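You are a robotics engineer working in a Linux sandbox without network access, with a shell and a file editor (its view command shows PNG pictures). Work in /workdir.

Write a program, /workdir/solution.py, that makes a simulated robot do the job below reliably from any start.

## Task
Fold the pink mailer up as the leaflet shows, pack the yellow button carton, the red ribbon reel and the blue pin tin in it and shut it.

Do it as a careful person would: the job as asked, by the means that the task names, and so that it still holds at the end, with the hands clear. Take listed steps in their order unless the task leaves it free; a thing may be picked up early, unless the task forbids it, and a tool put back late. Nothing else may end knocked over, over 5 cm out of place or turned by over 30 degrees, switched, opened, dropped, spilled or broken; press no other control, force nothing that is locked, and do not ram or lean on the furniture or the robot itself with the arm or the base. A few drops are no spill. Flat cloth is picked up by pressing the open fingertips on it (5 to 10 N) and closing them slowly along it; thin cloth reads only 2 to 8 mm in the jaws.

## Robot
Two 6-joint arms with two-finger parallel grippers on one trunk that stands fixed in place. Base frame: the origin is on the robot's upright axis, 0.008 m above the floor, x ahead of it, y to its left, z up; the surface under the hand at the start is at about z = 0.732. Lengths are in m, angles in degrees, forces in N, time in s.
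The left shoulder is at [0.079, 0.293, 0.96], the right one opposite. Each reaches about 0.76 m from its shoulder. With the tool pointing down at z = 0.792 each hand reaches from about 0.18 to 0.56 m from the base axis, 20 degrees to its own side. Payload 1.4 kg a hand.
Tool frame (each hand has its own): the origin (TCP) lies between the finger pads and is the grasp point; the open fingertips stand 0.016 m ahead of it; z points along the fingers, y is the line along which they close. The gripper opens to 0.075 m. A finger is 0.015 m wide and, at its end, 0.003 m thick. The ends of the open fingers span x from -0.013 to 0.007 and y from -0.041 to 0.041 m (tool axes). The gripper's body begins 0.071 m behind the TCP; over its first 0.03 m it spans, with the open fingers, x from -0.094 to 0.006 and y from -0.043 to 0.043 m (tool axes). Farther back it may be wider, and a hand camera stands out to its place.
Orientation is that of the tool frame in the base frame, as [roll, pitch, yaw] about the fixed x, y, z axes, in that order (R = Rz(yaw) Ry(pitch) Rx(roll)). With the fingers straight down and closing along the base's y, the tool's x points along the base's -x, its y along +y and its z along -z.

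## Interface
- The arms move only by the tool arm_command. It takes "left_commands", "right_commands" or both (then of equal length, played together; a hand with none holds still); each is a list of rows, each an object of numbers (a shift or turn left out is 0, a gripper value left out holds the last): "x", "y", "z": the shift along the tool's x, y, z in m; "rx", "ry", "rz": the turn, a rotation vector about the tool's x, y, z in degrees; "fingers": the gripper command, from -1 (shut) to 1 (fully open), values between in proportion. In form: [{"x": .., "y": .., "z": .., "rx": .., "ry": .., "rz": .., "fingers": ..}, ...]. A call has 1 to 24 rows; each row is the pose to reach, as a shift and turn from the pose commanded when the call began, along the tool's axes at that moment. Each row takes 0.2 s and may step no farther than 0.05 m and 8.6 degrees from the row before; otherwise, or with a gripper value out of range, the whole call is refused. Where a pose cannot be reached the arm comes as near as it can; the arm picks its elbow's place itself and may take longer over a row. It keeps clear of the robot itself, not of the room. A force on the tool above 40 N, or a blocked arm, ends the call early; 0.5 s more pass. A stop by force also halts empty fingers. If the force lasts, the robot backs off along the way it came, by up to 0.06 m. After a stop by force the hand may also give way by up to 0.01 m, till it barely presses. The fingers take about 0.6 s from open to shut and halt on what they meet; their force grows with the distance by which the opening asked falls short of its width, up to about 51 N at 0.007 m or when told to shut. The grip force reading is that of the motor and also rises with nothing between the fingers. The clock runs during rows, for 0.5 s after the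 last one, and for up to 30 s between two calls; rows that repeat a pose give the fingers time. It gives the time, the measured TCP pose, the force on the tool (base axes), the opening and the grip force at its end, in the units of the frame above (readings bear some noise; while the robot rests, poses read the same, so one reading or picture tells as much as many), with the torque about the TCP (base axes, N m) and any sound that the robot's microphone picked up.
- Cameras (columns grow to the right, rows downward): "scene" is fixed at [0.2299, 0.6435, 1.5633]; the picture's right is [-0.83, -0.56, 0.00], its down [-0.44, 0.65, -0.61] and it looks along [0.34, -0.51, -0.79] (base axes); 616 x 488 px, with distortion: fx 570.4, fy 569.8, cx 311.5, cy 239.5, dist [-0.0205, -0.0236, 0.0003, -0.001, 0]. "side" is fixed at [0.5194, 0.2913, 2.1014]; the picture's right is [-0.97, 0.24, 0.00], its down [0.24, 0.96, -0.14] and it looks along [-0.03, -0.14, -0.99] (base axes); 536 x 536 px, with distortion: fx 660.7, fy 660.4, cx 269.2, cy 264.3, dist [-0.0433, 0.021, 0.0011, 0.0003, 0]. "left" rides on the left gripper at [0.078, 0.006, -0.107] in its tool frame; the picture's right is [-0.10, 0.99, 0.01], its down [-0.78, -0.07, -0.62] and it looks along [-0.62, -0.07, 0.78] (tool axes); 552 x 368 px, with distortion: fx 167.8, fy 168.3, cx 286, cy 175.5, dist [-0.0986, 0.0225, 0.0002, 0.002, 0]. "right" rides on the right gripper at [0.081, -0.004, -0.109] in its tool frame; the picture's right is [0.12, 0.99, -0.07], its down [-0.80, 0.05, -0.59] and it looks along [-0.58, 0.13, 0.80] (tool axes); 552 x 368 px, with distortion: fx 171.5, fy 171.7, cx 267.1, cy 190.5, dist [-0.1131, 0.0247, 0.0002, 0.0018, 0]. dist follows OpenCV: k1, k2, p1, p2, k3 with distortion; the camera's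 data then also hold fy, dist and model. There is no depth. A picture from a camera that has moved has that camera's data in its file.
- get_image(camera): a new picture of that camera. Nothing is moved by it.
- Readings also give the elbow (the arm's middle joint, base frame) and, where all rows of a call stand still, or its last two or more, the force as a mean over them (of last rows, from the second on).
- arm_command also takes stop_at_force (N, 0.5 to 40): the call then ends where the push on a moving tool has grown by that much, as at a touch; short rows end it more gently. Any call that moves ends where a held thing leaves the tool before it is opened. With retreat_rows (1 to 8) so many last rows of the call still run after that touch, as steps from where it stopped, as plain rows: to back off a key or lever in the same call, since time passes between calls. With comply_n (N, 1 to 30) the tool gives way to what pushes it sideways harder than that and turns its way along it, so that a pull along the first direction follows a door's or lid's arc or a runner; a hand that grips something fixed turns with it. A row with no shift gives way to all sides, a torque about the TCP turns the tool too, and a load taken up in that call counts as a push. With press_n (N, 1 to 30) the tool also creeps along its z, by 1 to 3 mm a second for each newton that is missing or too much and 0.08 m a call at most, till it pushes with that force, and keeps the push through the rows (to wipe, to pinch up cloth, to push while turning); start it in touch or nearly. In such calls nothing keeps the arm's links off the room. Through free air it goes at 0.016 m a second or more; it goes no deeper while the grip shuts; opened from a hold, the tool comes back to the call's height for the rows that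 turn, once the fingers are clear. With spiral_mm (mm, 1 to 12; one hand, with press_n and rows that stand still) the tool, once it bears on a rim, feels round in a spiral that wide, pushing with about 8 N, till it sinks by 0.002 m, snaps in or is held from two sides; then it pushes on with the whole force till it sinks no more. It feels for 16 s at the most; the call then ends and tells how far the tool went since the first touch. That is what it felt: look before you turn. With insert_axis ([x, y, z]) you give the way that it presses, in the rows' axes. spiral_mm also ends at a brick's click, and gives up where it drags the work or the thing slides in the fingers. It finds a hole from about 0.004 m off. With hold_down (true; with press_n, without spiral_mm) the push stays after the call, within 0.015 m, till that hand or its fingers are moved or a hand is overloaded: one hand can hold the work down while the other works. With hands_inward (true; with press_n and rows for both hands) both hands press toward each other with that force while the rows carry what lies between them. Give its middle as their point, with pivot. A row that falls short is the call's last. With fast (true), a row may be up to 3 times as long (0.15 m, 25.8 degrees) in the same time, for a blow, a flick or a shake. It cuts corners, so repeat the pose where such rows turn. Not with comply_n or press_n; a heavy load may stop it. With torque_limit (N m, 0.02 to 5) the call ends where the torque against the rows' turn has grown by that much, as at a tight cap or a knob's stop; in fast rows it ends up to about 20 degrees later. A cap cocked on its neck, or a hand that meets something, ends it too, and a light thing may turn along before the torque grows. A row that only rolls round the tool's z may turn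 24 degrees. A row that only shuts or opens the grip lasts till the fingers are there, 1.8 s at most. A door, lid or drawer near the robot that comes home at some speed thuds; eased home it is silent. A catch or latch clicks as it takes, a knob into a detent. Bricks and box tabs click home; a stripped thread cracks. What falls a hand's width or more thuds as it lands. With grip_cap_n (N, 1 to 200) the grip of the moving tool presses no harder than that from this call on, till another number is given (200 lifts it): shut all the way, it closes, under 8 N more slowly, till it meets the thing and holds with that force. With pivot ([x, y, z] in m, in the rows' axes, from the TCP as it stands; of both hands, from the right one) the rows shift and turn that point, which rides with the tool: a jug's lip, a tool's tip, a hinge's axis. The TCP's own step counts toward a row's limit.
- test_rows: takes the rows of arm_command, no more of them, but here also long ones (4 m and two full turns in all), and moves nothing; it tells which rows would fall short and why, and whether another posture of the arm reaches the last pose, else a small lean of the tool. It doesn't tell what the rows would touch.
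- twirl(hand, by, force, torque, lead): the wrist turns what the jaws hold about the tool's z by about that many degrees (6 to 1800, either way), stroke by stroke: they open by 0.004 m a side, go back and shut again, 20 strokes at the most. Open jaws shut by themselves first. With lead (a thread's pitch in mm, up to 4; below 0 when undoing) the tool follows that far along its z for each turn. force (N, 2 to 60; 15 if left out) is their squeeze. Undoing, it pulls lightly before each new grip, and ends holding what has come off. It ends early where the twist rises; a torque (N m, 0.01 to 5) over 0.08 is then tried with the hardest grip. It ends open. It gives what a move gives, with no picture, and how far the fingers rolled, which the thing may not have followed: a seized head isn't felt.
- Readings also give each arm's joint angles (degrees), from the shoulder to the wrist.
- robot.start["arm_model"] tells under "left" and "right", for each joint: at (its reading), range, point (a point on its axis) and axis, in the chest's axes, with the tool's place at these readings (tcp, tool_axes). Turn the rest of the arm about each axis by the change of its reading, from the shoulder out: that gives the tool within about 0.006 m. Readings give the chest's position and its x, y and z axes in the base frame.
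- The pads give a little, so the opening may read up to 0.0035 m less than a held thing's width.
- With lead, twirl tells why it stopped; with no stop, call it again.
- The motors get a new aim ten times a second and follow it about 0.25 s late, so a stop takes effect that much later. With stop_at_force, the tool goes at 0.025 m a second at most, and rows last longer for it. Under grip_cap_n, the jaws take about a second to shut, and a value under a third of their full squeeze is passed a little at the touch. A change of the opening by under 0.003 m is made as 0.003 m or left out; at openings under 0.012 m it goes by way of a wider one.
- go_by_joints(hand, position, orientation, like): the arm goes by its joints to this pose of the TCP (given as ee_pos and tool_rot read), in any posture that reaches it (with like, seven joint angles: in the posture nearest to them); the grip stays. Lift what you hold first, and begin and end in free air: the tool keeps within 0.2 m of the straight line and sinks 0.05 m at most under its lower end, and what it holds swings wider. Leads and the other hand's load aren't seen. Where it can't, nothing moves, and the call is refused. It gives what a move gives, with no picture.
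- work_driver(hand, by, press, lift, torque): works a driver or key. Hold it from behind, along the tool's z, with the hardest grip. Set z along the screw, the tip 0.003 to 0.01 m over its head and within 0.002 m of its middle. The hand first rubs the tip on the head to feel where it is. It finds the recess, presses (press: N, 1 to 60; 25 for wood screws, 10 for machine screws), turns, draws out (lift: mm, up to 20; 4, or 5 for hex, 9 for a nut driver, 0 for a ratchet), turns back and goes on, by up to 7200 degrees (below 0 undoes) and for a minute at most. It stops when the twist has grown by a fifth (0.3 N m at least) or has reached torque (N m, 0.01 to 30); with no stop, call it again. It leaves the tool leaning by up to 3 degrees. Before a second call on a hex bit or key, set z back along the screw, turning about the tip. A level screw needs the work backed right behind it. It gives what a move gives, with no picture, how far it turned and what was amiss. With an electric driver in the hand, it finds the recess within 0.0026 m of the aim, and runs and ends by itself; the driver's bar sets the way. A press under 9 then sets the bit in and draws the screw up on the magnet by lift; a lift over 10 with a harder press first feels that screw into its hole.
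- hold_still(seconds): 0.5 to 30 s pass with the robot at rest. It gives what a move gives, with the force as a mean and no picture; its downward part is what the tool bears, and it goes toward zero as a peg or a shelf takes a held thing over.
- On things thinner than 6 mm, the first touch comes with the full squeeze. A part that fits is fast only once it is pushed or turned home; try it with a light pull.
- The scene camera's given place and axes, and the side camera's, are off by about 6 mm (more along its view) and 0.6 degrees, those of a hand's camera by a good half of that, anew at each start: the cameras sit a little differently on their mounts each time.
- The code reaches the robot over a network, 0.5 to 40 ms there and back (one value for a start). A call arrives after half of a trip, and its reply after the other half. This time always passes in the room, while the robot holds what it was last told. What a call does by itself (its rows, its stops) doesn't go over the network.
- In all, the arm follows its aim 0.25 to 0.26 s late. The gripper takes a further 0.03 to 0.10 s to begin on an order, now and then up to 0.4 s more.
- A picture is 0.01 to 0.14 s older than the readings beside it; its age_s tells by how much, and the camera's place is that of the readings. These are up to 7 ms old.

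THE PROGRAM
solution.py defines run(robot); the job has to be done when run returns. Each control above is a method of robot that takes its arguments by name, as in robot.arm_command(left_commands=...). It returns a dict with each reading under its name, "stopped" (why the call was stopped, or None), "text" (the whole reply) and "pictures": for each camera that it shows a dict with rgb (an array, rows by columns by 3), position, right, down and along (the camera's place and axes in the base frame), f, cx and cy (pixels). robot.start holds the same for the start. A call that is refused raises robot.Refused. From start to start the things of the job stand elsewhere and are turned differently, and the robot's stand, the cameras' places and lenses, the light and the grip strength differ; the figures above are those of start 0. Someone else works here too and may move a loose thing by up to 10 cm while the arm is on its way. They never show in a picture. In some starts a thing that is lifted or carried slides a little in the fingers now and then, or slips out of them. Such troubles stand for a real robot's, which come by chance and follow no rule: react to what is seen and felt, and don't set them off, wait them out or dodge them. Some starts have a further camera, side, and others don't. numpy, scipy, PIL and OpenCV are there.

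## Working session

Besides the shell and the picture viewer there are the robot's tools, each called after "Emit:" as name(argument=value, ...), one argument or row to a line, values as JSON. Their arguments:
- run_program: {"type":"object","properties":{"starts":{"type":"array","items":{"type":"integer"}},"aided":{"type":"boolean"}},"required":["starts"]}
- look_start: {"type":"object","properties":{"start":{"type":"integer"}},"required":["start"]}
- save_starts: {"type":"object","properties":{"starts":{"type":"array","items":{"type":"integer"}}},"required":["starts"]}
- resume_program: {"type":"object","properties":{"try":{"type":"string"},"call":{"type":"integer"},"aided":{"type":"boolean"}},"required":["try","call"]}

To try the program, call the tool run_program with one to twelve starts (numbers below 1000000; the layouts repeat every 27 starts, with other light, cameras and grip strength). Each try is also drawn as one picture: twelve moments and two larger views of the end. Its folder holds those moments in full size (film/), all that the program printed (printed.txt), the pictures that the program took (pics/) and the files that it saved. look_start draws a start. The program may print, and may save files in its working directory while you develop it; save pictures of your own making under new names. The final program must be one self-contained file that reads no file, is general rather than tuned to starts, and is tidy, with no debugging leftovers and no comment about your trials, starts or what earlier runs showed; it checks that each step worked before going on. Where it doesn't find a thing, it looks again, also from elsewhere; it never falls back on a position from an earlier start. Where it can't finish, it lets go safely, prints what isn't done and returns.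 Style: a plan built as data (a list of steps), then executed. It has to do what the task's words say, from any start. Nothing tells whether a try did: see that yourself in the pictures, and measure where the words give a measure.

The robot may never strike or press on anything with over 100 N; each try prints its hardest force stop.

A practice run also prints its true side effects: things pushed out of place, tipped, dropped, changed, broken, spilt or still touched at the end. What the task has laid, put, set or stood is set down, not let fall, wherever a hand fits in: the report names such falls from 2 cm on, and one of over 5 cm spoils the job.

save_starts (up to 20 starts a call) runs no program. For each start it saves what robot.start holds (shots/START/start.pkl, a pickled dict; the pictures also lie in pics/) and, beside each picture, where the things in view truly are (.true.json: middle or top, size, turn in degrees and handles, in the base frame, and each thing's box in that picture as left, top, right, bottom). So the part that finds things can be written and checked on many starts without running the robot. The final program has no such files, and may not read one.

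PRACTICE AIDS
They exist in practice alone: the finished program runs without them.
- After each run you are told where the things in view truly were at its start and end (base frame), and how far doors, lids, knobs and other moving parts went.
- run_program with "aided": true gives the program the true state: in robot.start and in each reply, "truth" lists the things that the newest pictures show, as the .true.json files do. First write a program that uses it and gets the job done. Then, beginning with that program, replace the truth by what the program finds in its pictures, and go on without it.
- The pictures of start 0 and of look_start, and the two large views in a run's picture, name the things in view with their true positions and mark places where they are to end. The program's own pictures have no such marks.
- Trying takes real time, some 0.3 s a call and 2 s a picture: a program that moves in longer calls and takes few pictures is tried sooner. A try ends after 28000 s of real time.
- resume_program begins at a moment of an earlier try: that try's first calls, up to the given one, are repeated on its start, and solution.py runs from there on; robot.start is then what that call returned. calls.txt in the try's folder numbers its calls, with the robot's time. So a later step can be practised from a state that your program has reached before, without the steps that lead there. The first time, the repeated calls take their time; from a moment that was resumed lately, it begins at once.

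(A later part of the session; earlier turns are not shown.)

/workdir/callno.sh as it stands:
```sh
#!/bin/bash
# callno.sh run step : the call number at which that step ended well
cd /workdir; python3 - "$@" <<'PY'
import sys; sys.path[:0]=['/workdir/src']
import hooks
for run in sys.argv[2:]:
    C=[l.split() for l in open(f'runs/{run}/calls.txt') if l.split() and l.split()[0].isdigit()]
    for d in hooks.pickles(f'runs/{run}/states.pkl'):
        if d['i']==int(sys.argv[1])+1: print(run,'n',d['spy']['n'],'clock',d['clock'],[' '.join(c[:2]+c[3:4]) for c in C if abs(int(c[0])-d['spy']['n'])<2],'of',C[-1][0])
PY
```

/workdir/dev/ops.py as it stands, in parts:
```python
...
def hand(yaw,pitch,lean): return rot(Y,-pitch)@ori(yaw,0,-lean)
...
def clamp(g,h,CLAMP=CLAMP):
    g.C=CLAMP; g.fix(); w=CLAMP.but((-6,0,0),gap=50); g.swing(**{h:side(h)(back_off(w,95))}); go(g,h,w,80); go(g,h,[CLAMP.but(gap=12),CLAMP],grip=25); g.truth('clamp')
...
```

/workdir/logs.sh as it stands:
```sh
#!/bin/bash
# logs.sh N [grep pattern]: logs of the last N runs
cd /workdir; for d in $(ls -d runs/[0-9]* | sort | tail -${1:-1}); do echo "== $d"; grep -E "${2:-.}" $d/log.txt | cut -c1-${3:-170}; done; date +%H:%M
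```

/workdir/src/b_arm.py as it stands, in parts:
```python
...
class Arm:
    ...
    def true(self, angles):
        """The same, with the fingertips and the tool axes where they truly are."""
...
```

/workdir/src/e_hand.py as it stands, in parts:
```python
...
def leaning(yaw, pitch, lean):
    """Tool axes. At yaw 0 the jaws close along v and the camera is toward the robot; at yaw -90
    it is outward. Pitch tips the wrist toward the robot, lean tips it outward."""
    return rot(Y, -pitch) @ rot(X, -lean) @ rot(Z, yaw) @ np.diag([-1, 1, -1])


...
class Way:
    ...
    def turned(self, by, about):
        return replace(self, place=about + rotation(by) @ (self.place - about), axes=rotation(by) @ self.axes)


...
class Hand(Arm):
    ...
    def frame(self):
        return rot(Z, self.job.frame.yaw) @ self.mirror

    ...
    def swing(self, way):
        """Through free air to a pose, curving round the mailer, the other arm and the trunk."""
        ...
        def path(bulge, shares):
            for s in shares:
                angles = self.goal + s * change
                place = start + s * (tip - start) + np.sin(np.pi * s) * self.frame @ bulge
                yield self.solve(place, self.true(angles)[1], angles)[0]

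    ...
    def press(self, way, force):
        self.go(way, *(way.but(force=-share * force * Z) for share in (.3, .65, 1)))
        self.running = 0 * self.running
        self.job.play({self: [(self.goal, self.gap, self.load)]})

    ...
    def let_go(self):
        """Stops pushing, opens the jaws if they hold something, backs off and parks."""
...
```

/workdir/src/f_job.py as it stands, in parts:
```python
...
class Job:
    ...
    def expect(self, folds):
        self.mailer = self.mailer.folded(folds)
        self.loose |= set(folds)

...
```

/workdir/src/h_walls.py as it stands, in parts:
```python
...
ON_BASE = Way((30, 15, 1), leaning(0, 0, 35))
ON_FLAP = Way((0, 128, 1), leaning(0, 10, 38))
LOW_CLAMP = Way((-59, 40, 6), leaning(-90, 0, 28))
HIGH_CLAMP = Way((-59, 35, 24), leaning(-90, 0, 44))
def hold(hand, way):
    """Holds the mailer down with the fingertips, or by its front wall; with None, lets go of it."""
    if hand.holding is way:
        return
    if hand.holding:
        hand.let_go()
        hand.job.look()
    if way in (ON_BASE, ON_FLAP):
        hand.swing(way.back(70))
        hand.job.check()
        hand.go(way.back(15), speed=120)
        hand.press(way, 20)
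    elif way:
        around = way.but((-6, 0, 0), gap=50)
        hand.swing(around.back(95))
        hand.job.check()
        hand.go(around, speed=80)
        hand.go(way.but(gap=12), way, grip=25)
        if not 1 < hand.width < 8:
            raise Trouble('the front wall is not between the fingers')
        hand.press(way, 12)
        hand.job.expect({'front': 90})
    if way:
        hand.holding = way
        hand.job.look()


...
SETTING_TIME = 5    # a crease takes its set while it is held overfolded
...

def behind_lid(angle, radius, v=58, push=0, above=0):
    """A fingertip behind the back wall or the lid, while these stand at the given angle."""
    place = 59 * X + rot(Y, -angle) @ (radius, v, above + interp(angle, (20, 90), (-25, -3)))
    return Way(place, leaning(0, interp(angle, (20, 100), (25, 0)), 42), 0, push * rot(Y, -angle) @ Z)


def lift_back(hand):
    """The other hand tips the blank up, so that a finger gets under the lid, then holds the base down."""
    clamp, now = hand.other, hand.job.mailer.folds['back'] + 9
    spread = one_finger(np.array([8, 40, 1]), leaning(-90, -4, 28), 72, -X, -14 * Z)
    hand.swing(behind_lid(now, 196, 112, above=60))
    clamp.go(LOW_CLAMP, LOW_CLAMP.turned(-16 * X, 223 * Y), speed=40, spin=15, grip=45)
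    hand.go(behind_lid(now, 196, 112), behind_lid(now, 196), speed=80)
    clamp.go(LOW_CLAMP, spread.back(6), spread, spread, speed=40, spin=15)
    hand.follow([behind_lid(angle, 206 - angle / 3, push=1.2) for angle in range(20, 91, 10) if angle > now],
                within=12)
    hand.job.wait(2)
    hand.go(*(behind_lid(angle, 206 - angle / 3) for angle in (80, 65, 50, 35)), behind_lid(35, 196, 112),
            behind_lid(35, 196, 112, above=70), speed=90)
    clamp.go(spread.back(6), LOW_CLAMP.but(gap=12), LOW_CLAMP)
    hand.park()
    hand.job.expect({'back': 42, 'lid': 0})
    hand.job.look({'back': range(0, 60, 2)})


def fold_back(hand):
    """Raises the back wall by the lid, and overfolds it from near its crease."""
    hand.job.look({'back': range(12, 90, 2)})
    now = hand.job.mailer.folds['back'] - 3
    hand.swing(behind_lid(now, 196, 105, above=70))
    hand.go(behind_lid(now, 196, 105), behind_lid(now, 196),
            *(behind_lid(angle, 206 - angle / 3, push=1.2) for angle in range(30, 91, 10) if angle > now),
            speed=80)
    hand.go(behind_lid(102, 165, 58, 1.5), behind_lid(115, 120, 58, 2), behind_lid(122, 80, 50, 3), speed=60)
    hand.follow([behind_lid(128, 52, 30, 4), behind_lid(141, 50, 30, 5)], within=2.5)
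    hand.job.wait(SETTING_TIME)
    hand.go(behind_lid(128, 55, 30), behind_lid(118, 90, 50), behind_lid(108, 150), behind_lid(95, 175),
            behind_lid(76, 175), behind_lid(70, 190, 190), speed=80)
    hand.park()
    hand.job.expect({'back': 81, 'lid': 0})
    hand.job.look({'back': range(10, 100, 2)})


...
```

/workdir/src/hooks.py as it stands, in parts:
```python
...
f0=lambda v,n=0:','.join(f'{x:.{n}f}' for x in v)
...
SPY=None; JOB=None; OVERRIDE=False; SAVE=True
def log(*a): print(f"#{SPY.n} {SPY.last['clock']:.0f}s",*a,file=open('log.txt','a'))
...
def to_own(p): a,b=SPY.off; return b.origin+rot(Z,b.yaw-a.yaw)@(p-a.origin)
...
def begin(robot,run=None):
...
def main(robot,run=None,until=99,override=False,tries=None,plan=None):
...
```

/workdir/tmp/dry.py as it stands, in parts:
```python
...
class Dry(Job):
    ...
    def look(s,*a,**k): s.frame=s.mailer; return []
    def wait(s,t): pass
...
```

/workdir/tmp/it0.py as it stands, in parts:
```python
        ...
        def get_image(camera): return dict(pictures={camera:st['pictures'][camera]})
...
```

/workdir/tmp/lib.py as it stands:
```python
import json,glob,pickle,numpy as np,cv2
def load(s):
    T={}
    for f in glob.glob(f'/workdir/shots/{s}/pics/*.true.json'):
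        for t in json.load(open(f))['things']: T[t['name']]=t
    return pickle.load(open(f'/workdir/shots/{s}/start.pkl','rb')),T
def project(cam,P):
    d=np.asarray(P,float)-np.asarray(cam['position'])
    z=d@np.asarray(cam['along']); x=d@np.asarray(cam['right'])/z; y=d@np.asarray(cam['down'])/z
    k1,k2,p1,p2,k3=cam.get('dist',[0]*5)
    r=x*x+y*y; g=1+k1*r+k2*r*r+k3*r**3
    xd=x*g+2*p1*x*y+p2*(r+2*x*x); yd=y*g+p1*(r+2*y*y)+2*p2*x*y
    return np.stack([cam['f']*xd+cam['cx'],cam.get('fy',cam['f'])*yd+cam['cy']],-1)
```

Emit:
run_program(
  starts=[7,0,24],
  aided=true,
)

```text
start 7: the program ran to its end; ended at 236 s after 211 calls; force stops 0; side effects: notions mailer front is still touched; picture: runs/096_start7/film.png
truly, at the start (base frame, m): pink mailer middle [0.348, 0.094, 0.741], turned -79.0 degrees; yellow button carton middle [0.457, -0.227, 0.757], turned 136.0 degrees; pink mailer inside top [0.352, 0.095, 0.742], turned -79.0 degrees; red ribbon reel middle [0.307, -0.225, 0.758], turned 7.0 degrees; blue pin tin middle [0.376, -0.238, 0.756], turned 52.0 degrees; pink mailer front wall middle [0.259, 0.077, 0.741], turned to 0.0 degrees (shut 90.0, open 0.0); pink mailer right front ear middle [0.283, -0.037, 0.741], turned to -0.0 degrees (shut 90.0, open 0.0); notions board middle [0.373, -0.232, 0.744], turned -87.0 degrees; pink mailer right outer wall middle [0.372, -0.028, 0.741], turned to -0.0 degrees (shut 90.0, open 0.0); pink mailer right wall top middle [0.379, -0.063, 0.741], turned to 0.0 degrees (shut 90.0, open 0.0); pink mailer right inner wall middle [0.385, -0.096, 0.741], turned to 0.0 degrees (shut 90.0, open 0.0); pink mailer left front ear middle [0.237, 0.191, 0.741], turned to -0.0 degrees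 (shut 90.0, open 0.0); pink mailer back wall middle [0.437, 0.112, 0.741], turned to -0.0 degrees (shut 90.0, open 0.0); pink mailer left outer wall middle [0.323, 0.217, 0.741], turned to -0.0 degrees (shut 90.0, open 0.0); pink mailer right back ear middle [0.458, -0.002, 0.741], turned to 0.0 degrees (shut 90.0, open 0.0); pink mailer left wall top middle [0.316, 0.251, 0.741], turned to 0.0 degrees (shut 90.0, open 0.0)
truly, at the end (base frame, m): pink mailer middle [0.383, 0.084, 0.741], turned -81.0 degrees; yellow button carton middle [0.457, -0.227, 0.757], turned 136.0 degrees; pink mailer inside top [0.387, 0.084, 0.743], turned -81.0 degrees; red ribbon reel middle [0.307, -0.225, 0.758], turned 7.0 degrees; blue pin tin middle [0.376, -0.238, 0.756], turned 52.0 degrees; pink mailer front wall middle [0.325, 0.075, 0.772], turned to 89.3 degrees (shut 90.0, open 0.0); pink mailer right front ear middle [0.342, -0.04, 0.771], turned to -0.1 degrees (shut 90.0, open 0.0); pink mailer right outer wall middle [0.402, -0.04, 0.741], turned to 0.1 degrees (shut 90.0, open 0.0); pink mailer right wall top middle [0.407, -0.075, 0.741], turned to 1.1 degrees (shut 90.0, open 0.0); pink mailer left inner wall middle [0.354, 0.275, 0.741], turned to 0.0 degrees (shut 90.0, open 0.0); pink mailer left front ear middle [0.307, 0.19, 0.771], turned to -0.4 degrees (shut 90.0, open 0.0); pink mailer left wall top middle [0.36, 0.242, 0.741], turned to 0.1 degrees (shut 90.0, open 0.0); pink mailer back wall middle [0.473, 0.097, 0.741], turned to 0.0 degrees (shut 90.0, open 0.0); pink mailer right inner wall middle [0.412, -0.108, 0.743], turned to 1.2 degrees (shut 90.0, open 0.0); pink mailer right back ear middle [0.489, -0.018, 0.741], turned to 0.9 degrees (shut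 90.0, open 0.0); pink mailer left outer wall middle [0.365, 0.207, 0.741], turned to 0.0 degrees (shut 90.0, open 0.0)
truly, parts that move: pink mailer front wall turns from 90 (shut) to 0 (open) degrees: 0 at the start, 0 to 141.8 on the way, 89.3 at the end; pink mailer right front ear turns from 90 (shut) to 0 (open) degrees: -0 at the start, -14.5 to -0 on the way, -0.1 at the end; pink mailer right outer wall turns from 90 (shut) to 0 (open) degrees: -0 at the start, -0 to 2.3 on the way, 0.1 at the end; pink mailer right wall top turns from 90 (shut) to 0 (open) degrees: 0 at the start, 0 to 3.8 on the way, 1.1 at the end; pink mailer right inner wall turns from 90 (shut) to 0 (open) degrees: 0 at the start, 0 to 3.3 on the way, 1.2 at the end; pink mailer left front ear turns from 90 (shut) to 0 (open) degrees: -0 at the start, -14.5 to -0 on the way, -0.4 at the end; pink mailer back wall turns from 90 (shut) to 0 (open) degrees: -0 at the start, -0 to -0 on the way, 0 at the end; pink mailer left outer wall turns from 90 (shut) to 0 (open) degrees: -0 at the start, -0 to -0 on the way, 0 at the end
lift the back wall off the table: the back crease stands at -0 degrees
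lift the back wall off the table: the back crease stands at -0 degrees

start 0: the program ran to its end; ended at 250 s after 230 calls; force stops 0; side effects: notions mailer front is still touched; picture: runs/096_start0/film.png
truly, at the start (base frame, m): pink mailer middle [0.378, 0.192, 0.734], turned -102.0 degrees; yellow button carton middle [0.511, -0.102, 0.75], turned 46.0 degrees; pink mailer inside top [0.382, 0.191, 0.735], turned -102.0 degrees; red ribbon reel middle [0.351, -0.118, 0.749], turned 149.0 degrees; blue pin tin middle [0.424, -0.13, 0.749], turned 121.0 degrees; pink mailer front wall middle [0.29, 0.21, 0.734], turned to 0.0 degrees (shut 90.0, open 0.0); pink mailer right outer wall middle [0.352, 0.069, 0.734], turned to -0.0 degrees (shut 90.0, open 0.0); pink mailer back wall middle [0.467, 0.173, 0.734], turned to -0.0 degrees (shut 90.0, open 0.0); pink mailer right front ear middle [0.267, 0.096, 0.734], turned to -0.0 degrees (shut 90.0, open 0.0); pink mailer right wall top middle [0.345, 0.035, 0.734], turned to 0.0 degrees (shut 90.0, open 0.0); pink mailer right back ear middle [0.441, 0.06, 0.734], turned to 0.0 degrees (shut 90.0, open 0.0); pink mailer left outer wall middle [0.404, 0.314, 0.734], turned to -0.0 degrees (shut 90.0, open 0.0); pink mailer right inner wall middle [0.338, 0.002, 0.734], turned to 0.0 degrees (shut 90.0, open 0.0); pink mailer left front ear middle [0.315, 0.324, 0.734], turned to -0.0 degrees (shut 90.0, open 0.0); notions board middle [0.429, -0.112, 0.737], turned -83.0 degrees; pink mailer left back ear middle [0.489, 0.287, 0.734], turned to 0.0 degrees (shut 90.0, open 0.0)
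truly, at the end (base frame, m): pink mailer middle [0.399, 0.164, 0.734], turned -86.0 degrees; yellow button carton middle [0.511, -0.102, 0.75], turned 46.0 degrees; pink mailer inside top [0.403, 0.165, 0.735], turned -86.0 degrees; red ribbon reel middle [0.351, -0.118, 0.749], turned 149.0 degrees; blue pin tin middle [0.424, -0.13, 0.749], turned 121.0 degrees; pink mailer front wall middle [0.34, 0.16, 0.765], turned to 89.3 degrees (shut 90.0, open 0.0); pink mailer right front ear middle [0.348, 0.044, 0.764], turned to -0.2 degrees (shut 90.0, open 0.0); pink mailer right outer wall middle [0.408, 0.04, 0.734], turned to 0.0 degrees (shut 90.0, open 0.0); pink mailer right wall top middle [0.41, 0.005, 0.734], turned to 0.8 degrees (shut 90.0, open 0.0); pink mailer left inner wall middle [0.385, 0.358, 0.734], turned to -0.0 degrees (shut 90.0, open 0.0); pink mailer left wall top middle [0.387, 0.324, 0.734], turned to 0.0 degrees (shut 90.0, open 0.0); pink mailer back wall middle [0.489, 0.171, 0.734], turned to 0.1 degrees (shut 90.0, open 0.0); pink mailer left front ear middle [0.331, 0.276, 0.764], turned to -0.5 degrees (shut 90.0, open 0.0); pink mailer right inner wall middle [0.413, -0.029, 0.735], turned to 0.9 degrees (shut 90.0, open 0.0); pink mailer right back ear middle [0.496, 0.055, 0.734], turned to 1.1 degrees (shut 90.0, open 0.0); pink mailer left outer wall middle [0.39, 0.289, 0.734], turned to 0.0 degrees (shut 90.0, open 0.0)
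truly, parts that move: pink mailer front wall turns from 90 (shut) to 0 (open) degrees: 0 at the start, 0 to 134.4 on the way, 89.3 at the end; pink mailer right outer wall turns from 90 (shut) to 0 (open) degrees: -0 at the start, -0 to 2.3 on the way, 0 at the end; pink mailer back wall turns from 90 (shut) to 0 (open) degrees: -0 at the start, -0 to 0.1 on the way, 0.1 at the end; pink mailer right front ear turns from 90 (shut) to 0 (open) degrees: -0 at the start, -0.6 to -0 on the way, -0.2 at the end; pink mailer right wall top turns from 90 (shut) to 0 (open) degrees: 0 at the start, 0 to 3.1 on the way, 0.8 at the end; pink mailer right back ear turns from 90 (shut) to 0 (open) degrees: 0 at the start, 0 to 1.4 on the way, 1.1 at the end; pink mailer left outer wall turns from 90 (shut) to 0 (open) degrees: -0 at the start, -0 to -0 on the way, 0 at the end; pink mailer right inner wall turns from 90 (shut) to 0 (open) degrees: 0 at the start, 0 to 2.7 on the way, 0.9 at the end
lift the back wall off the table: the back crease stands at 1 degrees
lift the back wall off the table: the back crease stands at 0 degrees

start 24: the program ran to its end; ended at 280 s after 257 calls; force stops 0; side effects: notions mailer front is still touched; picture: runs/096_start24/film.png
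truly, at the start (base frame, m): pink mailer middle [0.472, 0.167, 0.739], turned -91.0 degrees; yellow button carton middle [0.399, -0.132, 0.754], turned -5.0 degrees; pink mailer inside top [0.476, 0.167, 0.74], turned -91.0 degrees; red ribbon reel middle [0.473, -0.148, 0.755], turned -149.0 degrees; blue pin tin middle [0.557, -0.185, 0.755], turned 105.0 degrees; pink mailer front wall middle [0.382, 0.169, 0.739], turned to 0.0 degrees (shut 90.0, open 0.0); pink mailer left front ear middle [0.385, 0.285, 0.739], turned to -0.0 degrees (shut 90.0, open 0.0); pink mailer right front ear middle [0.38, 0.053, 0.739], turned to -0.0 degrees (shut 90.0, open 0.0); pink mailer left outer wall middle [0.475, 0.292, 0.739], turned to -0.0 degrees (shut 90.0, open 0.0); pink mailer right outer wall middle [0.469, 0.042, 0.739], turned to -0.0 degrees (shut 90.0, open 0.0); pink mailer left wall top middle [0.476, 0.327, 0.739], turned to 0.0 degrees (shut 90.0, open 0.0); pink mailer right wall top middle [0.468, 0.007, 0.739], turned to 0.0 degrees (shut 90.0, open 0.0); pink mailer back wall middle [0.563, 0.165, 0.739], turned to -0.0 degrees (shut 90.0, open 0.0); pink mailer left inner wall middle [0.476, 0.361, 0.739], turned to 0.0 degrees (shut 90.0, open 0.0); pink mailer right inner wall middle [0.468, -0.027, 0.739], turned to 0.0 degrees (shut 90.0, open 0.0); pink mailer left back ear middle [0.564, 0.281, 0.739], turned to 0.0 degrees (shut 90.0, open 0.0)
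truly, at the end (base frame, m): pink mailer middle [0.445, 0.133, 0.739], turned -86.0 degrees; yellow button carton middle [0.397, -0.137, 0.754], turned -4.0 degrees; pink mailer inside top [0.449, 0.133, 0.74], turned -86.0 degrees; red ribbon reel middle [0.471, -0.151, 0.755], turned -148.0 degrees; blue pin tin middle [0.557, -0.186, 0.755], turned 106.0 degrees; pink mailer front wall middle [0.387, 0.128, 0.77], turned to 89.8 degrees (shut 90.0, open 0.0); pink mailer right front ear middle [0.395, 0.013, 0.769], turned to -0.2 degrees (shut 90.0, open 0.0); pink mailer right outer wall middle [0.454, 0.008, 0.739], turned to 0.0 degrees (shut 90.0, open 0.0); pink mailer right wall top middle [0.457, -0.027, 0.739], turned to 1.0 degrees (shut 90.0, open 0.0); pink mailer left inner wall middle [0.432, 0.326, 0.739], turned to -0.0 degrees (shut 90.0, open 0.0); pink mailer left front ear middle [0.378, 0.244, 0.769], turned to -0.3 degrees (shut 90.0, open 0.0); pink mailer left wall top middle [0.434, 0.292, 0.739], turned to 0.0 degrees (shut 90.0, open 0.0); pink mailer back wall middle [0.536, 0.139, 0.739], turned to -0.0 degrees (shut 90.0, open 0.0); pink mailer right inner wall middle [0.459, -0.061, 0.74], turned to 1.1 degrees (shut 90.0, open 0.0); pink mailer right back ear middle [0.543, 0.023, 0.74], turned to 1.2 degrees (shut 90.0, open 0.0); pink mailer left outer wall middle [0.437, 0.257, 0.739], turned to 0.1 degrees (shut 90.0, open 0.0)
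truly, parts that move: pink mailer front wall turns from 90 (shut) to 0 (open) degrees: 0 at the start, 0 to 140.8 on the way, 89.8 at the end; pink mailer left front ear turns from 90 (shut) to 0 (open) degrees: -0 at the start, -12.3 to 0.1 on the way, -0.3 at the end; pink mailer right front ear turns from 90 (shut) to 0 (open) degrees: -0 at the start, -12.3 to -0 on the way, -0.2 at the end; pink mailer left outer wall turns from 90 (shut) to 0 (open) degrees: -0 at the start, -0 to 0.1 on the way, 0.1 at the end; pink mailer right outer wall turns from 90 (shut) to 0 (open) degrees: -0 at the start, -0 to 2.4 on the way, 0 at the end; pink mailer left wall top turns from 90 (shut) to 0 (open) degrees: 0 at the start, 0 to 0.1 on the way, 0 at the end; pink mailer right wall top turns from 90 (shut) to 0 (open) degrees: 0 at the start, 0 to 3.4 on the way, 1 at the end; pink mailer back wall turns from 90 (shut) to 0 (open) degrees: -0 at the start, -0 to 0.1 on the way, -0 at the end
lift the front wall off the table: the front crease stands at 0 degrees
lift the front wall off the table: the front crease stands at 1 degrees
lift the back wall off the table: the back crease stands at -1 degrees
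lift the back wall off the table: the back crease stands at -1 degrees
```

```bash
cd /workdir && grep "lift_back\|hold" runs/096_start7/moves.txt | sed -n 4,16p | cut -c1-150; cat tmp/lk.py | head -40; ls runs/096_start7/film
```

```text
#125 hold:23 l 27,19,-4 e-3,4,-5 f0,-0,-19 g0 c0,0,0,0 
#153 hold:17 l 34,70,81 e4,0,2 f-0,-0,-1 g0 c0,0,0,0 
#154 hold:17 l -1,190,131 e-1,0,1 f1,-1,-1 g0 c0,0,0,0 
#159 hold:26 r -66,86,88 e-1,2,-2 f-0,0,1 g48 c0,1,0,0 
#164 hold:28 r -68,41,4 e-3,1,-2 f0,1,1 g48 c0,1,0,0 
#165 hold:29 r -57,42,4 e2,2,-2 f-0,-0,1 g2 c2,0,0,0 front=90
#166 hold:32 r -58,44,3 e1,4,-3 f-0,-1,-11 g2 c2,0,0,0 
#167 hold:32 r -59,43,2 e-0,3,-4 f-0,-0,-11 g2 c2,0,0,0 
#172 lift_back:97 l 248,113,65 e1,1,-0 f0,-0,0 g0 c1,1,0,0 
#173 lift_back:98 r -59,51,54 e0,3,-3 f0,0,0 g2 c-0,-7,55,0 front=84
#174 lift_back:99 l 260,58,16 e4,0,10 f0,-0,-2 g0 c0,-8,55,0 
#175 lift_back:100 r -31,43,3 e-3,3,-0 f-0,0,-15 g72 c6,-7,0,-2 
#176 lift_back:101 l 254,58,47 e-1,0,3 f-0,0,0 g0 c6,-7,0,-2 
"""offline looks: L=looks(run); views(run,d); draw"""
import sys,pickle,glob,time; sys.path[:0]=['/workdir/src','/workdir/tmp']
from hooks import *
def looks(run): return list(pickles(f'/workdir/runs/{run}/looks.pkl'))
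_F={}
def files(run):
    if run not in _F: _F[run]=sorted((f for f in glob.glob(f'/workdir/runs/{run}/pics/*.png') if not f.split('/')[-1].startswith('000_')),key=lambda f:int(f.split('/')[-1].split('_')[0]))
    return _F[run]
def views(run,d):
    V=[]
    for v in d['views']:
        f=files(run)[v['picture']['n']]; p=dict(v['picture'],rgb=cv2.imread(f)[...,::-1]); V.append(View(p,v['pose'],v['slack'],v['rods'],v['cast'])); V[-1].name=f.split('_')[-1][:-4]
    return V
def draw(view,m,size=460,zoom=2):
    im=cv2.resize(view.picture['rgb'][...,::-1],None,fx=zoom,fy=zoom,interpolation=cv2.INTER_CUBIC); e=Edges(view,m); o,c=e.search(2)
    for q,s,k in zip(e.pixel,e.outline,c): cv2.circle(im,(int(q[0]*zoom+1),int(q[1]*zoom+1)),1,((255,0,0) if s else (0,160,0)) if k>.3 else (0,255,255),-1)
    x,y=np.clip(view.project(m.origin+30*Z)*zoom-size/2,0,np.array(im.shape[1::-1])-size).astype(int)
    return im[y:y+size,x:x+size]
if __name__=='__main__':
    run=sys.argv[1]; L=looks(run); ims=[]
    for n in sys.argv[2:]:
        d=min(L,key=lambda d:abs(d['n']-int(n))); ims.append(np.hstack([draw(v,d['true'] or d['after'],400,1.5) for v in views(run,d)]))
    cv2.imwrite('/workdir/tmp/a.png',np.vstack(ims))
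00_0s.png
01_20s.png
02_39s.png
03_65s.png
04_89s.png
05_101s.png
06_120s.png
07_127s.png
08_154s.png
09_180s.png
10_202s.png
11_236s.png
```

```bash
cd /workdir && ./callno.sh 3 096_start7 096_start0 096_start24; cat tmp/mont.py; cat > solution.py <<'EOF'
import sys; sys.path[:0]=['/workdir/src']
import hooks
from hooks import *
def run(robot):
    job,i=begin(robot,'096'); hand=job.hands['left']; clamp=hand.other
    hold(hand,None); hold(clamp,LOW_CLAMP); now=9
    def tell(tag):
        for c in ('scene','side','left'): job.robot.get_image(camera=c)
        T=hooks.SPY.T
        log(tag,*[k+':'+f0((to_own(1000*np.array(T[k]['centre']))-job.frame.origin)@rot(Z,job.frame.yaw)) for k in T if k in('tuck flap','lid','left lid wing','right lid wing','left inner wall','pink mailer')], 'tip',f0((hand.true(hand.angles)[0]-job.frame.origin)@hand.frame))
    hand.swing(behind_lid(now, 196, 112, above=60))
    clamp.go(LOW_CLAMP, LOW_CLAMP.turned(-16 * X, 223 * Y), speed=40, spin=15, grip=45); tell('up')
    hand.go(behind_lid(now, 196, 112)); tell('down')
    hand.go(behind_lid(now, 196)); tell('in')
EOF
```

```text
096_start7 n 152 clock 153.7 ['151 153.8 get_image', '152 153.8 get_image', '153 156.5 arm_command'] of 211
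096_start0 n 165 clock 161.7 ['164 161.8 get_image', '165 161.8 get_image', '166 164.4 arm_command'] of 230
096_start24 n 192 clock 191.5 ['191 191.7 get_image', '192 191.7 get_image', '193 194.4 arm_command'] of 257
import sys,cv2,numpy as np
def mont(files,cols,w,out,labels=None):
    ims=[]
    for i,f in enumerate(files):
        im=cv2.imread(f) if isinstance(f,str) else f
        if im is None: im=np.zeros((10,10,3),np.uint8)
        s=w/im.shape[1]; im=cv2.resize(im,None,fx=s,fy=s,interpolation=cv2.INTER_AREA if s<1 else cv2.INTER_CUBIC)
        lab=labels[i] if labels else (f[-28:] if isinstance(f,str) else str(i))
        cv2.putText(im,lab,(3,14),0,0.45,(0,255,255),1)
        ims.append(im)
    h=max(i.shape[0] for i in ims)
    rows=(len(ims)+cols-1)//cols
    M=np.zeros((rows*h,cols*w,3),np.uint8)
    for i,im in enumerate(ims):
        M[(i//cols)*h:(i//cols)*h+im.shape[0],(i%cols)*w:(i%cols)*w+min(w,im.shape[1])]=im[:,:w]
    cv2.imwrite(out,M)
if __name__=='__main__':
    mont(sys.argv[4:],int(sys.argv[2]),int(sys.argv[3]),sys.argv[1])
```

Emit:
resume_program(
  try="096_start7",
  call=152,
  aided=true,
)

```text
start 7: the program ran to its end; ended at 177 s after 32 calls; force stops 0; side effects: notions mailer front is still touched; notions mailer flap is still touched; picture: runs/097_start7/film.png
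truly, at the start (base frame, m): pink mailer middle [0.348, 0.094, 0.741], turned -79.0 degrees; yellow button carton middle [0.457, -0.227, 0.757], turned 136.0 degrees; pink mailer inside top [0.352, 0.095, 0.742], turned -79.0 degrees; red ribbon reel middle [0.307, -0.225, 0.758], turned 7.0 degrees; blue pin tin middle [0.376, -0.238, 0.756], turned 52.0 degrees; pink mailer front wall middle [0.259, 0.077, 0.741], turned to 0.0 degrees (shut 90.0, open 0.0); pink mailer right front ear middle [0.283, -0.037, 0.741], turned to -0.0 degrees (shut 90.0, open 0.0); notions board middle [0.373, -0.232, 0.744], turned -87.0 degrees; pink mailer right outer wall middle [0.372, -0.028, 0.741], turned to -0.0 degrees (shut 90.0, open 0.0); pink mailer right wall top middle [0.379, -0.063, 0.741], turned to 0.0 degrees (shut 90.0, open 0.0); pink mailer right inner wall middle [0.385, -0.096, 0.741], turned to 0.0 degrees (shut 90.0, open 0.0); pink mailer left front ear middle [0.237, 0.191, 0.741], turned to -0.0 degrees (shut 90.0, open 0.0); pink mailer back wall middle [0.437, 0.112, 0.741], turned to -0.0 degrees (shut 90.0, open 0.0); pink mailer left outer wall middle [0.323, 0.217, 0.741], turned to -0.0 degrees (shut 90.0, open 0.0); pink mailer right back ear middle [0.458, -0.002, 0.741], turned to 0.0 degrees (shut 90.0, open 0.0); pink mailer left wall top middle [0.316, 0.251, 0.741], turned to 0.0 degrees (shut 90.0, open 0.0)
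truly, at the end (base frame, m): pink mailer middle [0.378, 0.091, 0.796], turned -82.0 degrees; yellow button carton middle [0.457, -0.227, 0.757], turned 136.0 degrees; pink mailer inside top [0.382, 0.091, 0.797], turned -82.0 degrees; red ribbon reel middle [0.307, -0.225, 0.758], turned 7.0 degrees; blue pin tin middle [0.376, -0.238, 0.756], turned 52.0 degrees; pink mailer front wall middle [0.321, 0.073, 0.831], turned to 84.0 degrees (shut 90.0, open 0.0); pink mailer right front ear middle [0.337, -0.038, 0.799], turned to -0.2 degrees (shut 90.0, open 0.0); pink mailer tuck flap middle [0.638, 0.135, 0.772], turned to -0.0 degrees (shut 90.0, open 0.0); pink mailer left lid wing middle [0.54, 0.221, 0.808], turned to 0.0 degrees (shut 90.0, open 0.0); pink mailer right outer wall middle [0.395, -0.029, 0.764], turned to 2.3 degrees (shut 90.0, open 0.0); pink mailer lid middle [0.554, 0.121, 0.779], turned to 0.0 degrees (shut 90.0, open 0.0); pink mailer right wall top middle [0.4, -0.062, 0.756], turned to 2.4 degrees (shut 90.0, open 0.0); pink mailer right inner wall middle [0.406, -0.096, 0.75], turned to 2.0 degrees (shut 90.0, open 0.0); pink mailer back wall middle [0.467, 0.106, 0.788], turned to -0.0 degrees (shut 90.0, open 0.0); pink mailer right back ear middle [0.482, -0.005, 0.757], turned to 0.8 degrees (shut 90.0, open 0.0); pink mailer left front ear middle [0.305, 0.184, 0.861], turned to -0.4 degrees (shut 90.0, open 0.0)
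truly, parts that move: pink mailer front wall turns from 90 (shut) to 0 (open) degrees: 0 at the start, 0 to 141.8 on the way, 84 at the end; pink mailer right front ear turns from 90 (shut) to 0 (open) degrees: -0 at the start, -14.5 to -0 on the way, -0.2 at the end; pink mailer right outer wall turns from 90 (shut) to 0 (open) degrees: -0 at the start, -0 to 2.3 on the way, 2.3 at the end; pink mailer right wall top turns from 90 (shut) to 0 (open) degrees: 0 at the start, 0 to 2.4 on the way, 2.4 at the end; pink mailer right inner wall turns from 90 (shut) to 0 (open) degrees: 0 at the start, 0 to 2 on the way, 2 at the end; pink mailer left front ear turns from 90 (shut) to 0 (open) degrees: -0 at the start, -14.5 to -0 on the way, -0.4 at the end; pink mailer back wall turns from 90 (shut) to 0 (open) degrees: -0 at the start, -0 to -0 on the way, -0 at the end; pink mailer left outer wall turns from 90 (shut) to 0 (open) degrees: -0 at the start, -0 to -0 on the way, 0 at the end
```

```bash
cd /workdir && cat runs/097_start7/log.txt; python3 tmp/mont.py tmp/a.png 3 500 $(ls runs/097_start7/pics/*.png | sort -V | tail -6)
```

```text
#152 154s resumed 4 153.7 0.0,0.0,0.0,0.0,0.0,0.0
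#176 174s up pink mailer:-0,-8,55 left inner wall:-1,194,0 left lid wing:178,100,66 lid:178,-2,38 tuck flap:262,1,31 right lid wing:156,-96,0 tip 248,113,66
#180 175s down pink mailer:-0,-8,55 left inner wall:-1,194,0 left lid wing:178,100,67 lid:178,-2,39 tuck flap:262,1,31 right lid wing:156,-96,0 tip 262,108,19
#184 177s in pink mailer:-0,-9,55 left inner wall:-1,194,0 left lid wing:178,98,67 lid:178,-3,38 tuck flap:263,-1,31 right lid wing:156,-96,0 tip 261,58,16
```

View /workdir/tmp/a.png

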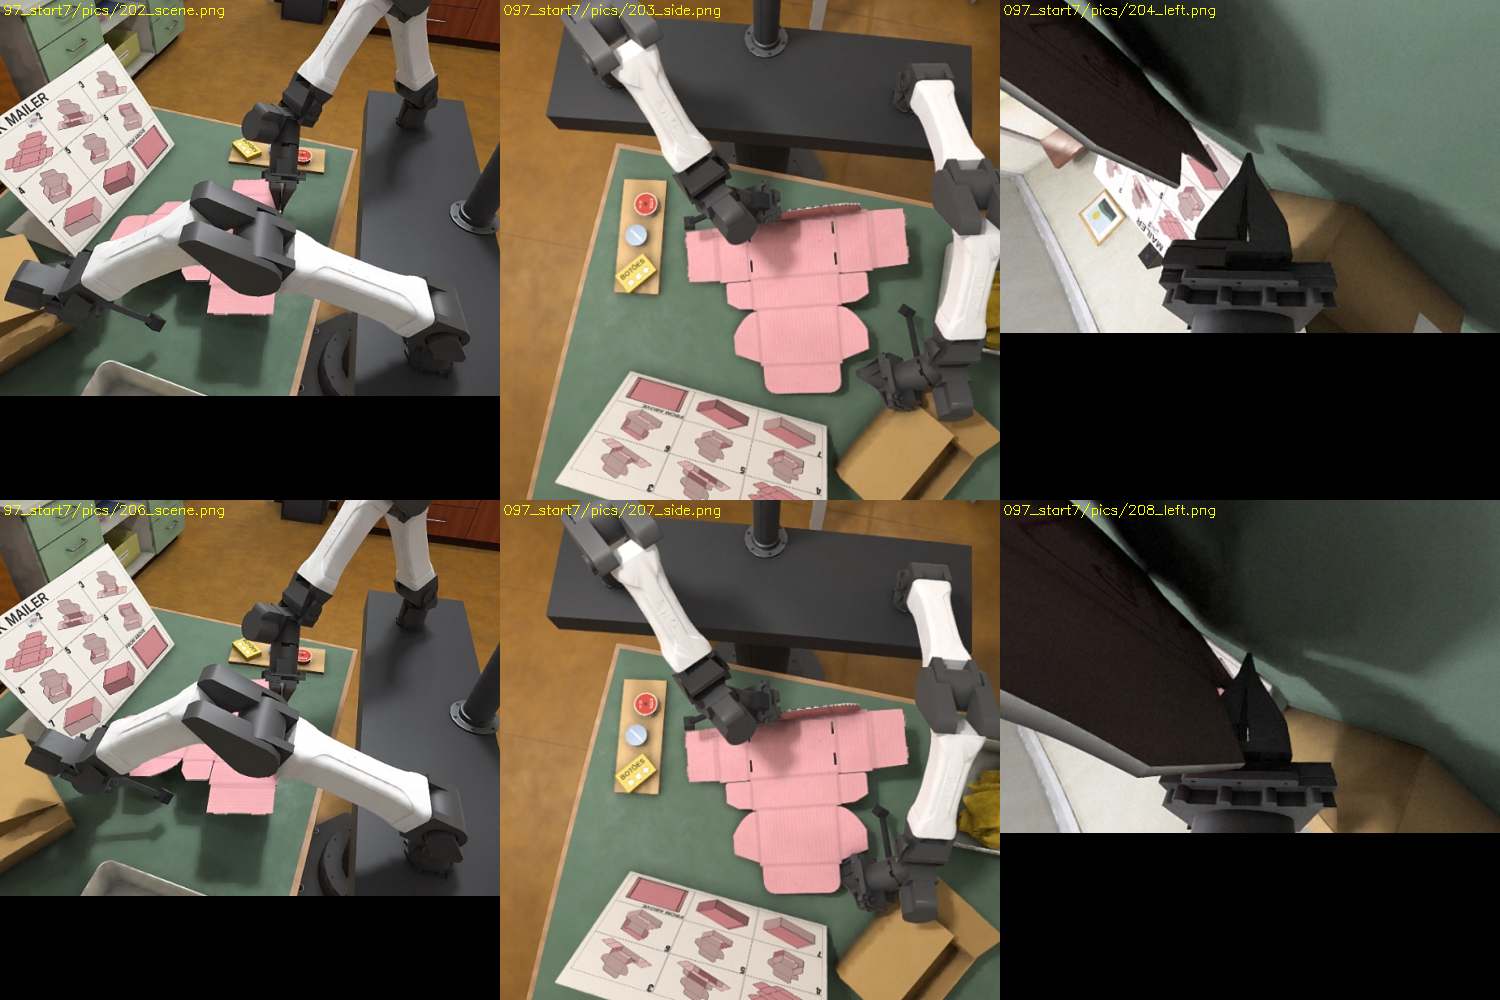

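```bash
cd /workdir && python3 - <<'EOF'
p='src/h_walls.py'; s=open(p).read()
a=s.index('def lift_back(hand):'); b=s.index('def fold_back(hand):')
s=s[:a]+s[b:]
a=s.index('def behind_lid(')
s=s[:a]+'''def lift_back(hand):
    """Pins the back wall while the other hand raises the base, so that the crease takes a set."""
    def raised(angle, pull=0):
        place = LOW_CLAMP.place + 118 * (X - rot(Y, angle) @ X)
        return Way(place, leaning(-90, -angle / 3, 28), 0, pull * rot(Y, angle) @ Z)

    clamp = hand.other
    clamp.go(LOW_CLAMP, raised(hand.job.mailer.folds['back']), grip=45)
    hold(hand, ON_BACK)
    clamp.go(*(raised(angle, 1.5) for angle in range(15, 66, 10)), speed=70)
    hand.job.wait(SETTING_TIME)
    clamp.go(*(raised(angle) for angle in (55, 45, 34)), speed=70)
    hand.let_go()
    clamp.go(*(raised(angle) for angle in (22, 10)))
    clamp.press(LOW_CLAMP, 12)
    hand.job.expect({'back': 33, 'lid': 0})
    hand.job.look({'back': range(0, 60, 2)})


'''+s[a:]
s=s.replace("LOW_CLAMP = Way","ON_BACK = Way((98, 45, 1), leaning(-90, 3, 25))\nLOW_CLAMP = Way",1).replace("if way in (ON_BASE, ON_FLAP):","if way in (ON_BASE, ON_FLAP, ON_BACK):")
open(p,'w').write(s)
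open('solution.py','w').write('''import sys; sys.path[:0]=['/workdir/src']
import hooks
def run(robot): hooks.main(robot,'096',override=True,tries=2)
''')
EOF
OMP_NUM_THREADS=1 python3 tmp/dry.py 4 5 "product((375,420,470),(60,200),(-10,5,20))"
```

```text
{4: 'lift_back'}
(375, 60, -10) 
(375, 60, 5) 
(375, 60, 20) 4:rJ4-7
(375, 200, -10) 4:rJ-3
(375, 200, 5) 4:rJ-12
(375, 200, 20) 4:rJ-21
(420, 60, -10) 
(420, 60, 5) 4:rJ4-4
(420, 60, 20) 4:rJ4-13
(420, 200, -10) 4:rJ-10
(420, 200, 5) 4:rJ-19
(420, 200, 20) 4:rJ-28
(470, 60, -10) 4:rJ-4
(470, 60, 5) 4:rJ4-26
(470, 60, 20) 4:rJ4-32
(470, 200, -10) 4:rJ-18
(470, 200, 5) 4:rJ-27
(470, 200, 20) 4:rJ-36
```

Emit:
resume_program(
  try="096_start7",
  call=152,
  aided=true,
)

```text
start 7: the program ran to its end; ended at 480 s after 301 calls; force stops 0; side effects: notions mailer front is still touched; picture: runs/098_start7/film.png
truly, at the start (base frame, m): pink mailer middle [0.348, 0.094, 0.741], turned -79.0 degrees; yellow button carton middle [0.457, -0.227, 0.757], turned 136.0 degrees; pink mailer inside top [0.352, 0.095, 0.742], turned -79.0 degrees; red ribbon reel middle [0.307, -0.225, 0.758], turned 7.0 degrees; blue pin tin middle [0.376, -0.238, 0.756], turned 52.0 degrees; pink mailer front wall middle [0.259, 0.077, 0.741], turned to 0.0 degrees (shut 90.0, open 0.0); pink mailer right front ear middle [0.283, -0.037, 0.741], turned to -0.0 degrees (shut 90.0, open 0.0); notions board middle [0.373, -0.232, 0.744], turned -87.0 degrees; pink mailer right outer wall middle [0.372, -0.028, 0.741], turned to -0.0 degrees (shut 90.0, open 0.0); pink mailer right wall top middle [0.379, -0.063, 0.741], turned to 0.0 degrees (shut 90.0, open 0.0); pink mailer right inner wall middle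 [0.385, -0.096, 0.741], turned to 0.0 degrees (shut 90.0, open 0.0); pink mailer left front ear middle [0.237, 0.191, 0.741], turned to -0.0 degrees (shut 90.0, open 0.0); pink mailer back wall middle [0.437, 0.112, 0.741], turned to -0.0 degrees (shut 90.0, open 0.0); pink mailer left outer wall middle [0.323, 0.217, 0.741], turned to -0.0 degrees (shut 90.0, open 0.0); pink mailer right back ear middle [0.458, -0.002, 0.741], turned to 0.0 degrees (shut 90.0, open 0.0); pink mailer left wall top middle [0.316, 0.251, 0.741], turned to 0.0 degrees (shut 90.0, open 0.0)
truly, at the end (base frame, m): pink mailer middle [0.379, 0.103, 0.741], turned -80.0 degrees; yellow button carton middle [0.457, -0.227, 0.757], turned 136.0 degrees; pink mailer inside top [0.383, 0.103, 0.742], turned -80.0 degrees; red ribbon reel middle [0.307, -0.225, 0.758], turned 7.0 degrees; blue pin tin middle [0.376, -0.238, 0.756], turned 52.0 degrees; pink mailer right front ear middle [0.363, 0.007, 0.771], turned to 87.7 degrees (shut 90.0, open 0.0); pink mailer front wall middle [0.321, 0.092, 0.772], turned to 89.8 degrees (shut 90.0, open 0.0); pink mailer right outer wall middle [0.402, -0.02, 0.741], turned to 0.6 degrees (shut 90.0, open 0.0); pink mailer right back ear middle [0.431, 0.019, 0.774], turned to 87.1 degrees (shut 90.0, open 0.0); pink mailer left wall top middle [0.356, 0.233, 0.794], turned to 39.4 degrees (shut 90.0, open 0.0); pink mailer left lid wing middle [0.43, 0.219, 0.862], turned to 0.1 degrees (shut 90.0, open 0.0); pink mailer left inner wall middle [0.361, 0.203, 0.806], turned to 72.1 degrees (shut 90.0, open 0.0); pink mailer right wall top middle [0.408, -0.055, 0.742], turned to 0.6 degrees (shut 90.0, open 0.0); pink mailer back wall middle [0.44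, 0.113, 0.773], turned to 84.6 degrees (shut 90.0, open 0.0); pink mailer left front ear middle [0.331, 0.187, 0.771], turned to 87.1 degrees (shut 90.0, open 0.0); pink mailer left outer wall middle [0.36, 0.214, 0.766], turned to 51.9 degrees (shut 90.0, open 0.0)
truly, parts that move: pink mailer front wall turns from 90 (shut) to 0 (open) degrees: 0 at the start, 0 to 90.7 on the way, 89.8 at the end; pink mailer right front ear turns from 90 (shut) to 0 (open) degrees: -0 at the start, -0.4 to 150.7 on the way, 87.7 at the end; pink mailer right outer wall turns from 90 (shut) to 0 (open) degrees: -0 at the start, -0 to 5.9 on the way, 0.6 at the end; pink mailer right wall top turns from 90 (shut) to 0 (open) degrees: 0 at the start, 0 to 0.7 on the way, 0.6 at the end; pink mailer right inner wall turns from 90 (shut) to 0 (open) degrees: 0 at the start, 0 to 0.1 on the way, 0.1 at the end; pink mailer left front ear turns from 90 (shut) to 0 (open) degrees: -0 at the start, -0.4 to 149.5 on the way, 87.1 at the end; pink mailer back wall turns from 90 (shut) to 0 (open) degrees: -0 at the start, -0 to 144.7 on the way, 84.6 at the end; pink mailer left outer wall turns from 90 (shut) to 0 (open) degrees: -0 at the start, -0 to 90.4 on the way, 51.9 at the end
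roll the left wall over: the left outer crease stands at 52 degrees
roll the left wall over: the left outer crease stands at 52 degrees
```

```bash
cd /workdir && ./logs.sh; grep lift_back runs/098_start7/moves.txt | cut -c1-120
```

```text
== runs/098_start7
#152 154s resumed 4 153.7 0.0,0.0,0.0,0.0,0.0,0.0
#196 194s [4] lift_back left ok 376,101,8 front=90 back=26
#237 240s   look q0.86 0.1,-0.5,-0.5 Lbear 0/-19
#237 240s [5] fold_back left ok 376,103,9 front=83 back=84 Rbear=-6 Lbear=-19
#259 267s [6] fold_ear left back ok 376,103,9 back=74 Lbear=77
#278 291s [7] fold_ear left front ok 376,103,9 front=75 Lfear=87 back=70
#315 325s [8] fold_ear right back ok 376,103,9 back=76 Rbear=87
#333 349s [9] fold_ear right front ok 376,103,9 Rfear=88
#360 375s [10] straighten_back left ok 377,102,9 front=90 back=85
#407 429s   look q0.85 0.5,-0.3,-0.4 Lbear 76/83 Ltop 52/40 Linner 58/72
#407 429s [11] roll_side left FAIL the left outer crease stands at 52 degrees 378,103,10 Louter=52 Ltop=40 Linner=72 Lbear=83
#453 480s   look q0.83 0.9,-0.6,-0.1 Ltop 52/39 Linner 58/72
#453 480s [11] roll_side left FAIL the left outer crease stands at 52 degrees 378,104,10
#453 480s GAVE UP
#453 480s end real 568 cpu 12
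17:27
#172 lift_back:95 r -59,41,5 e-0,1,-1 f0,0,0 g2 c1,1,0,0 
#185 lift_back:97 r 4,42,106 e-5,2,-7 f3,1,2 g2 c30,-0,51,1 back=59 front=51
#187 lift_back:99 r -38,41,70 e1,1,-2 f-0,-0,1 g2 c10,-1,33,1 back=33 front=68
#188 lift_back:100 l 97,83,92 e3,-2,5 f0,1,-2 g0 c10,1,33,1 
#189 lift_back:100 l 1,189,130 e1,-1,0 f-0,1,0 g0 c10,1,33,1 
#190 lift_back:101 r -57,40,25 e1,-0,-1 f0,0,0 g2 c2,2,10,1 back=27 front=83
#191 lift_back:102 r -60,43,2 e-1,3,-4 f-0,-0,-11 g2 c1,1,0,1 front=90
#192 lift_back:102 r -60,43,3 e-1,3,-3 f-0,-0,-11 g2 c1,1,0,1 
```

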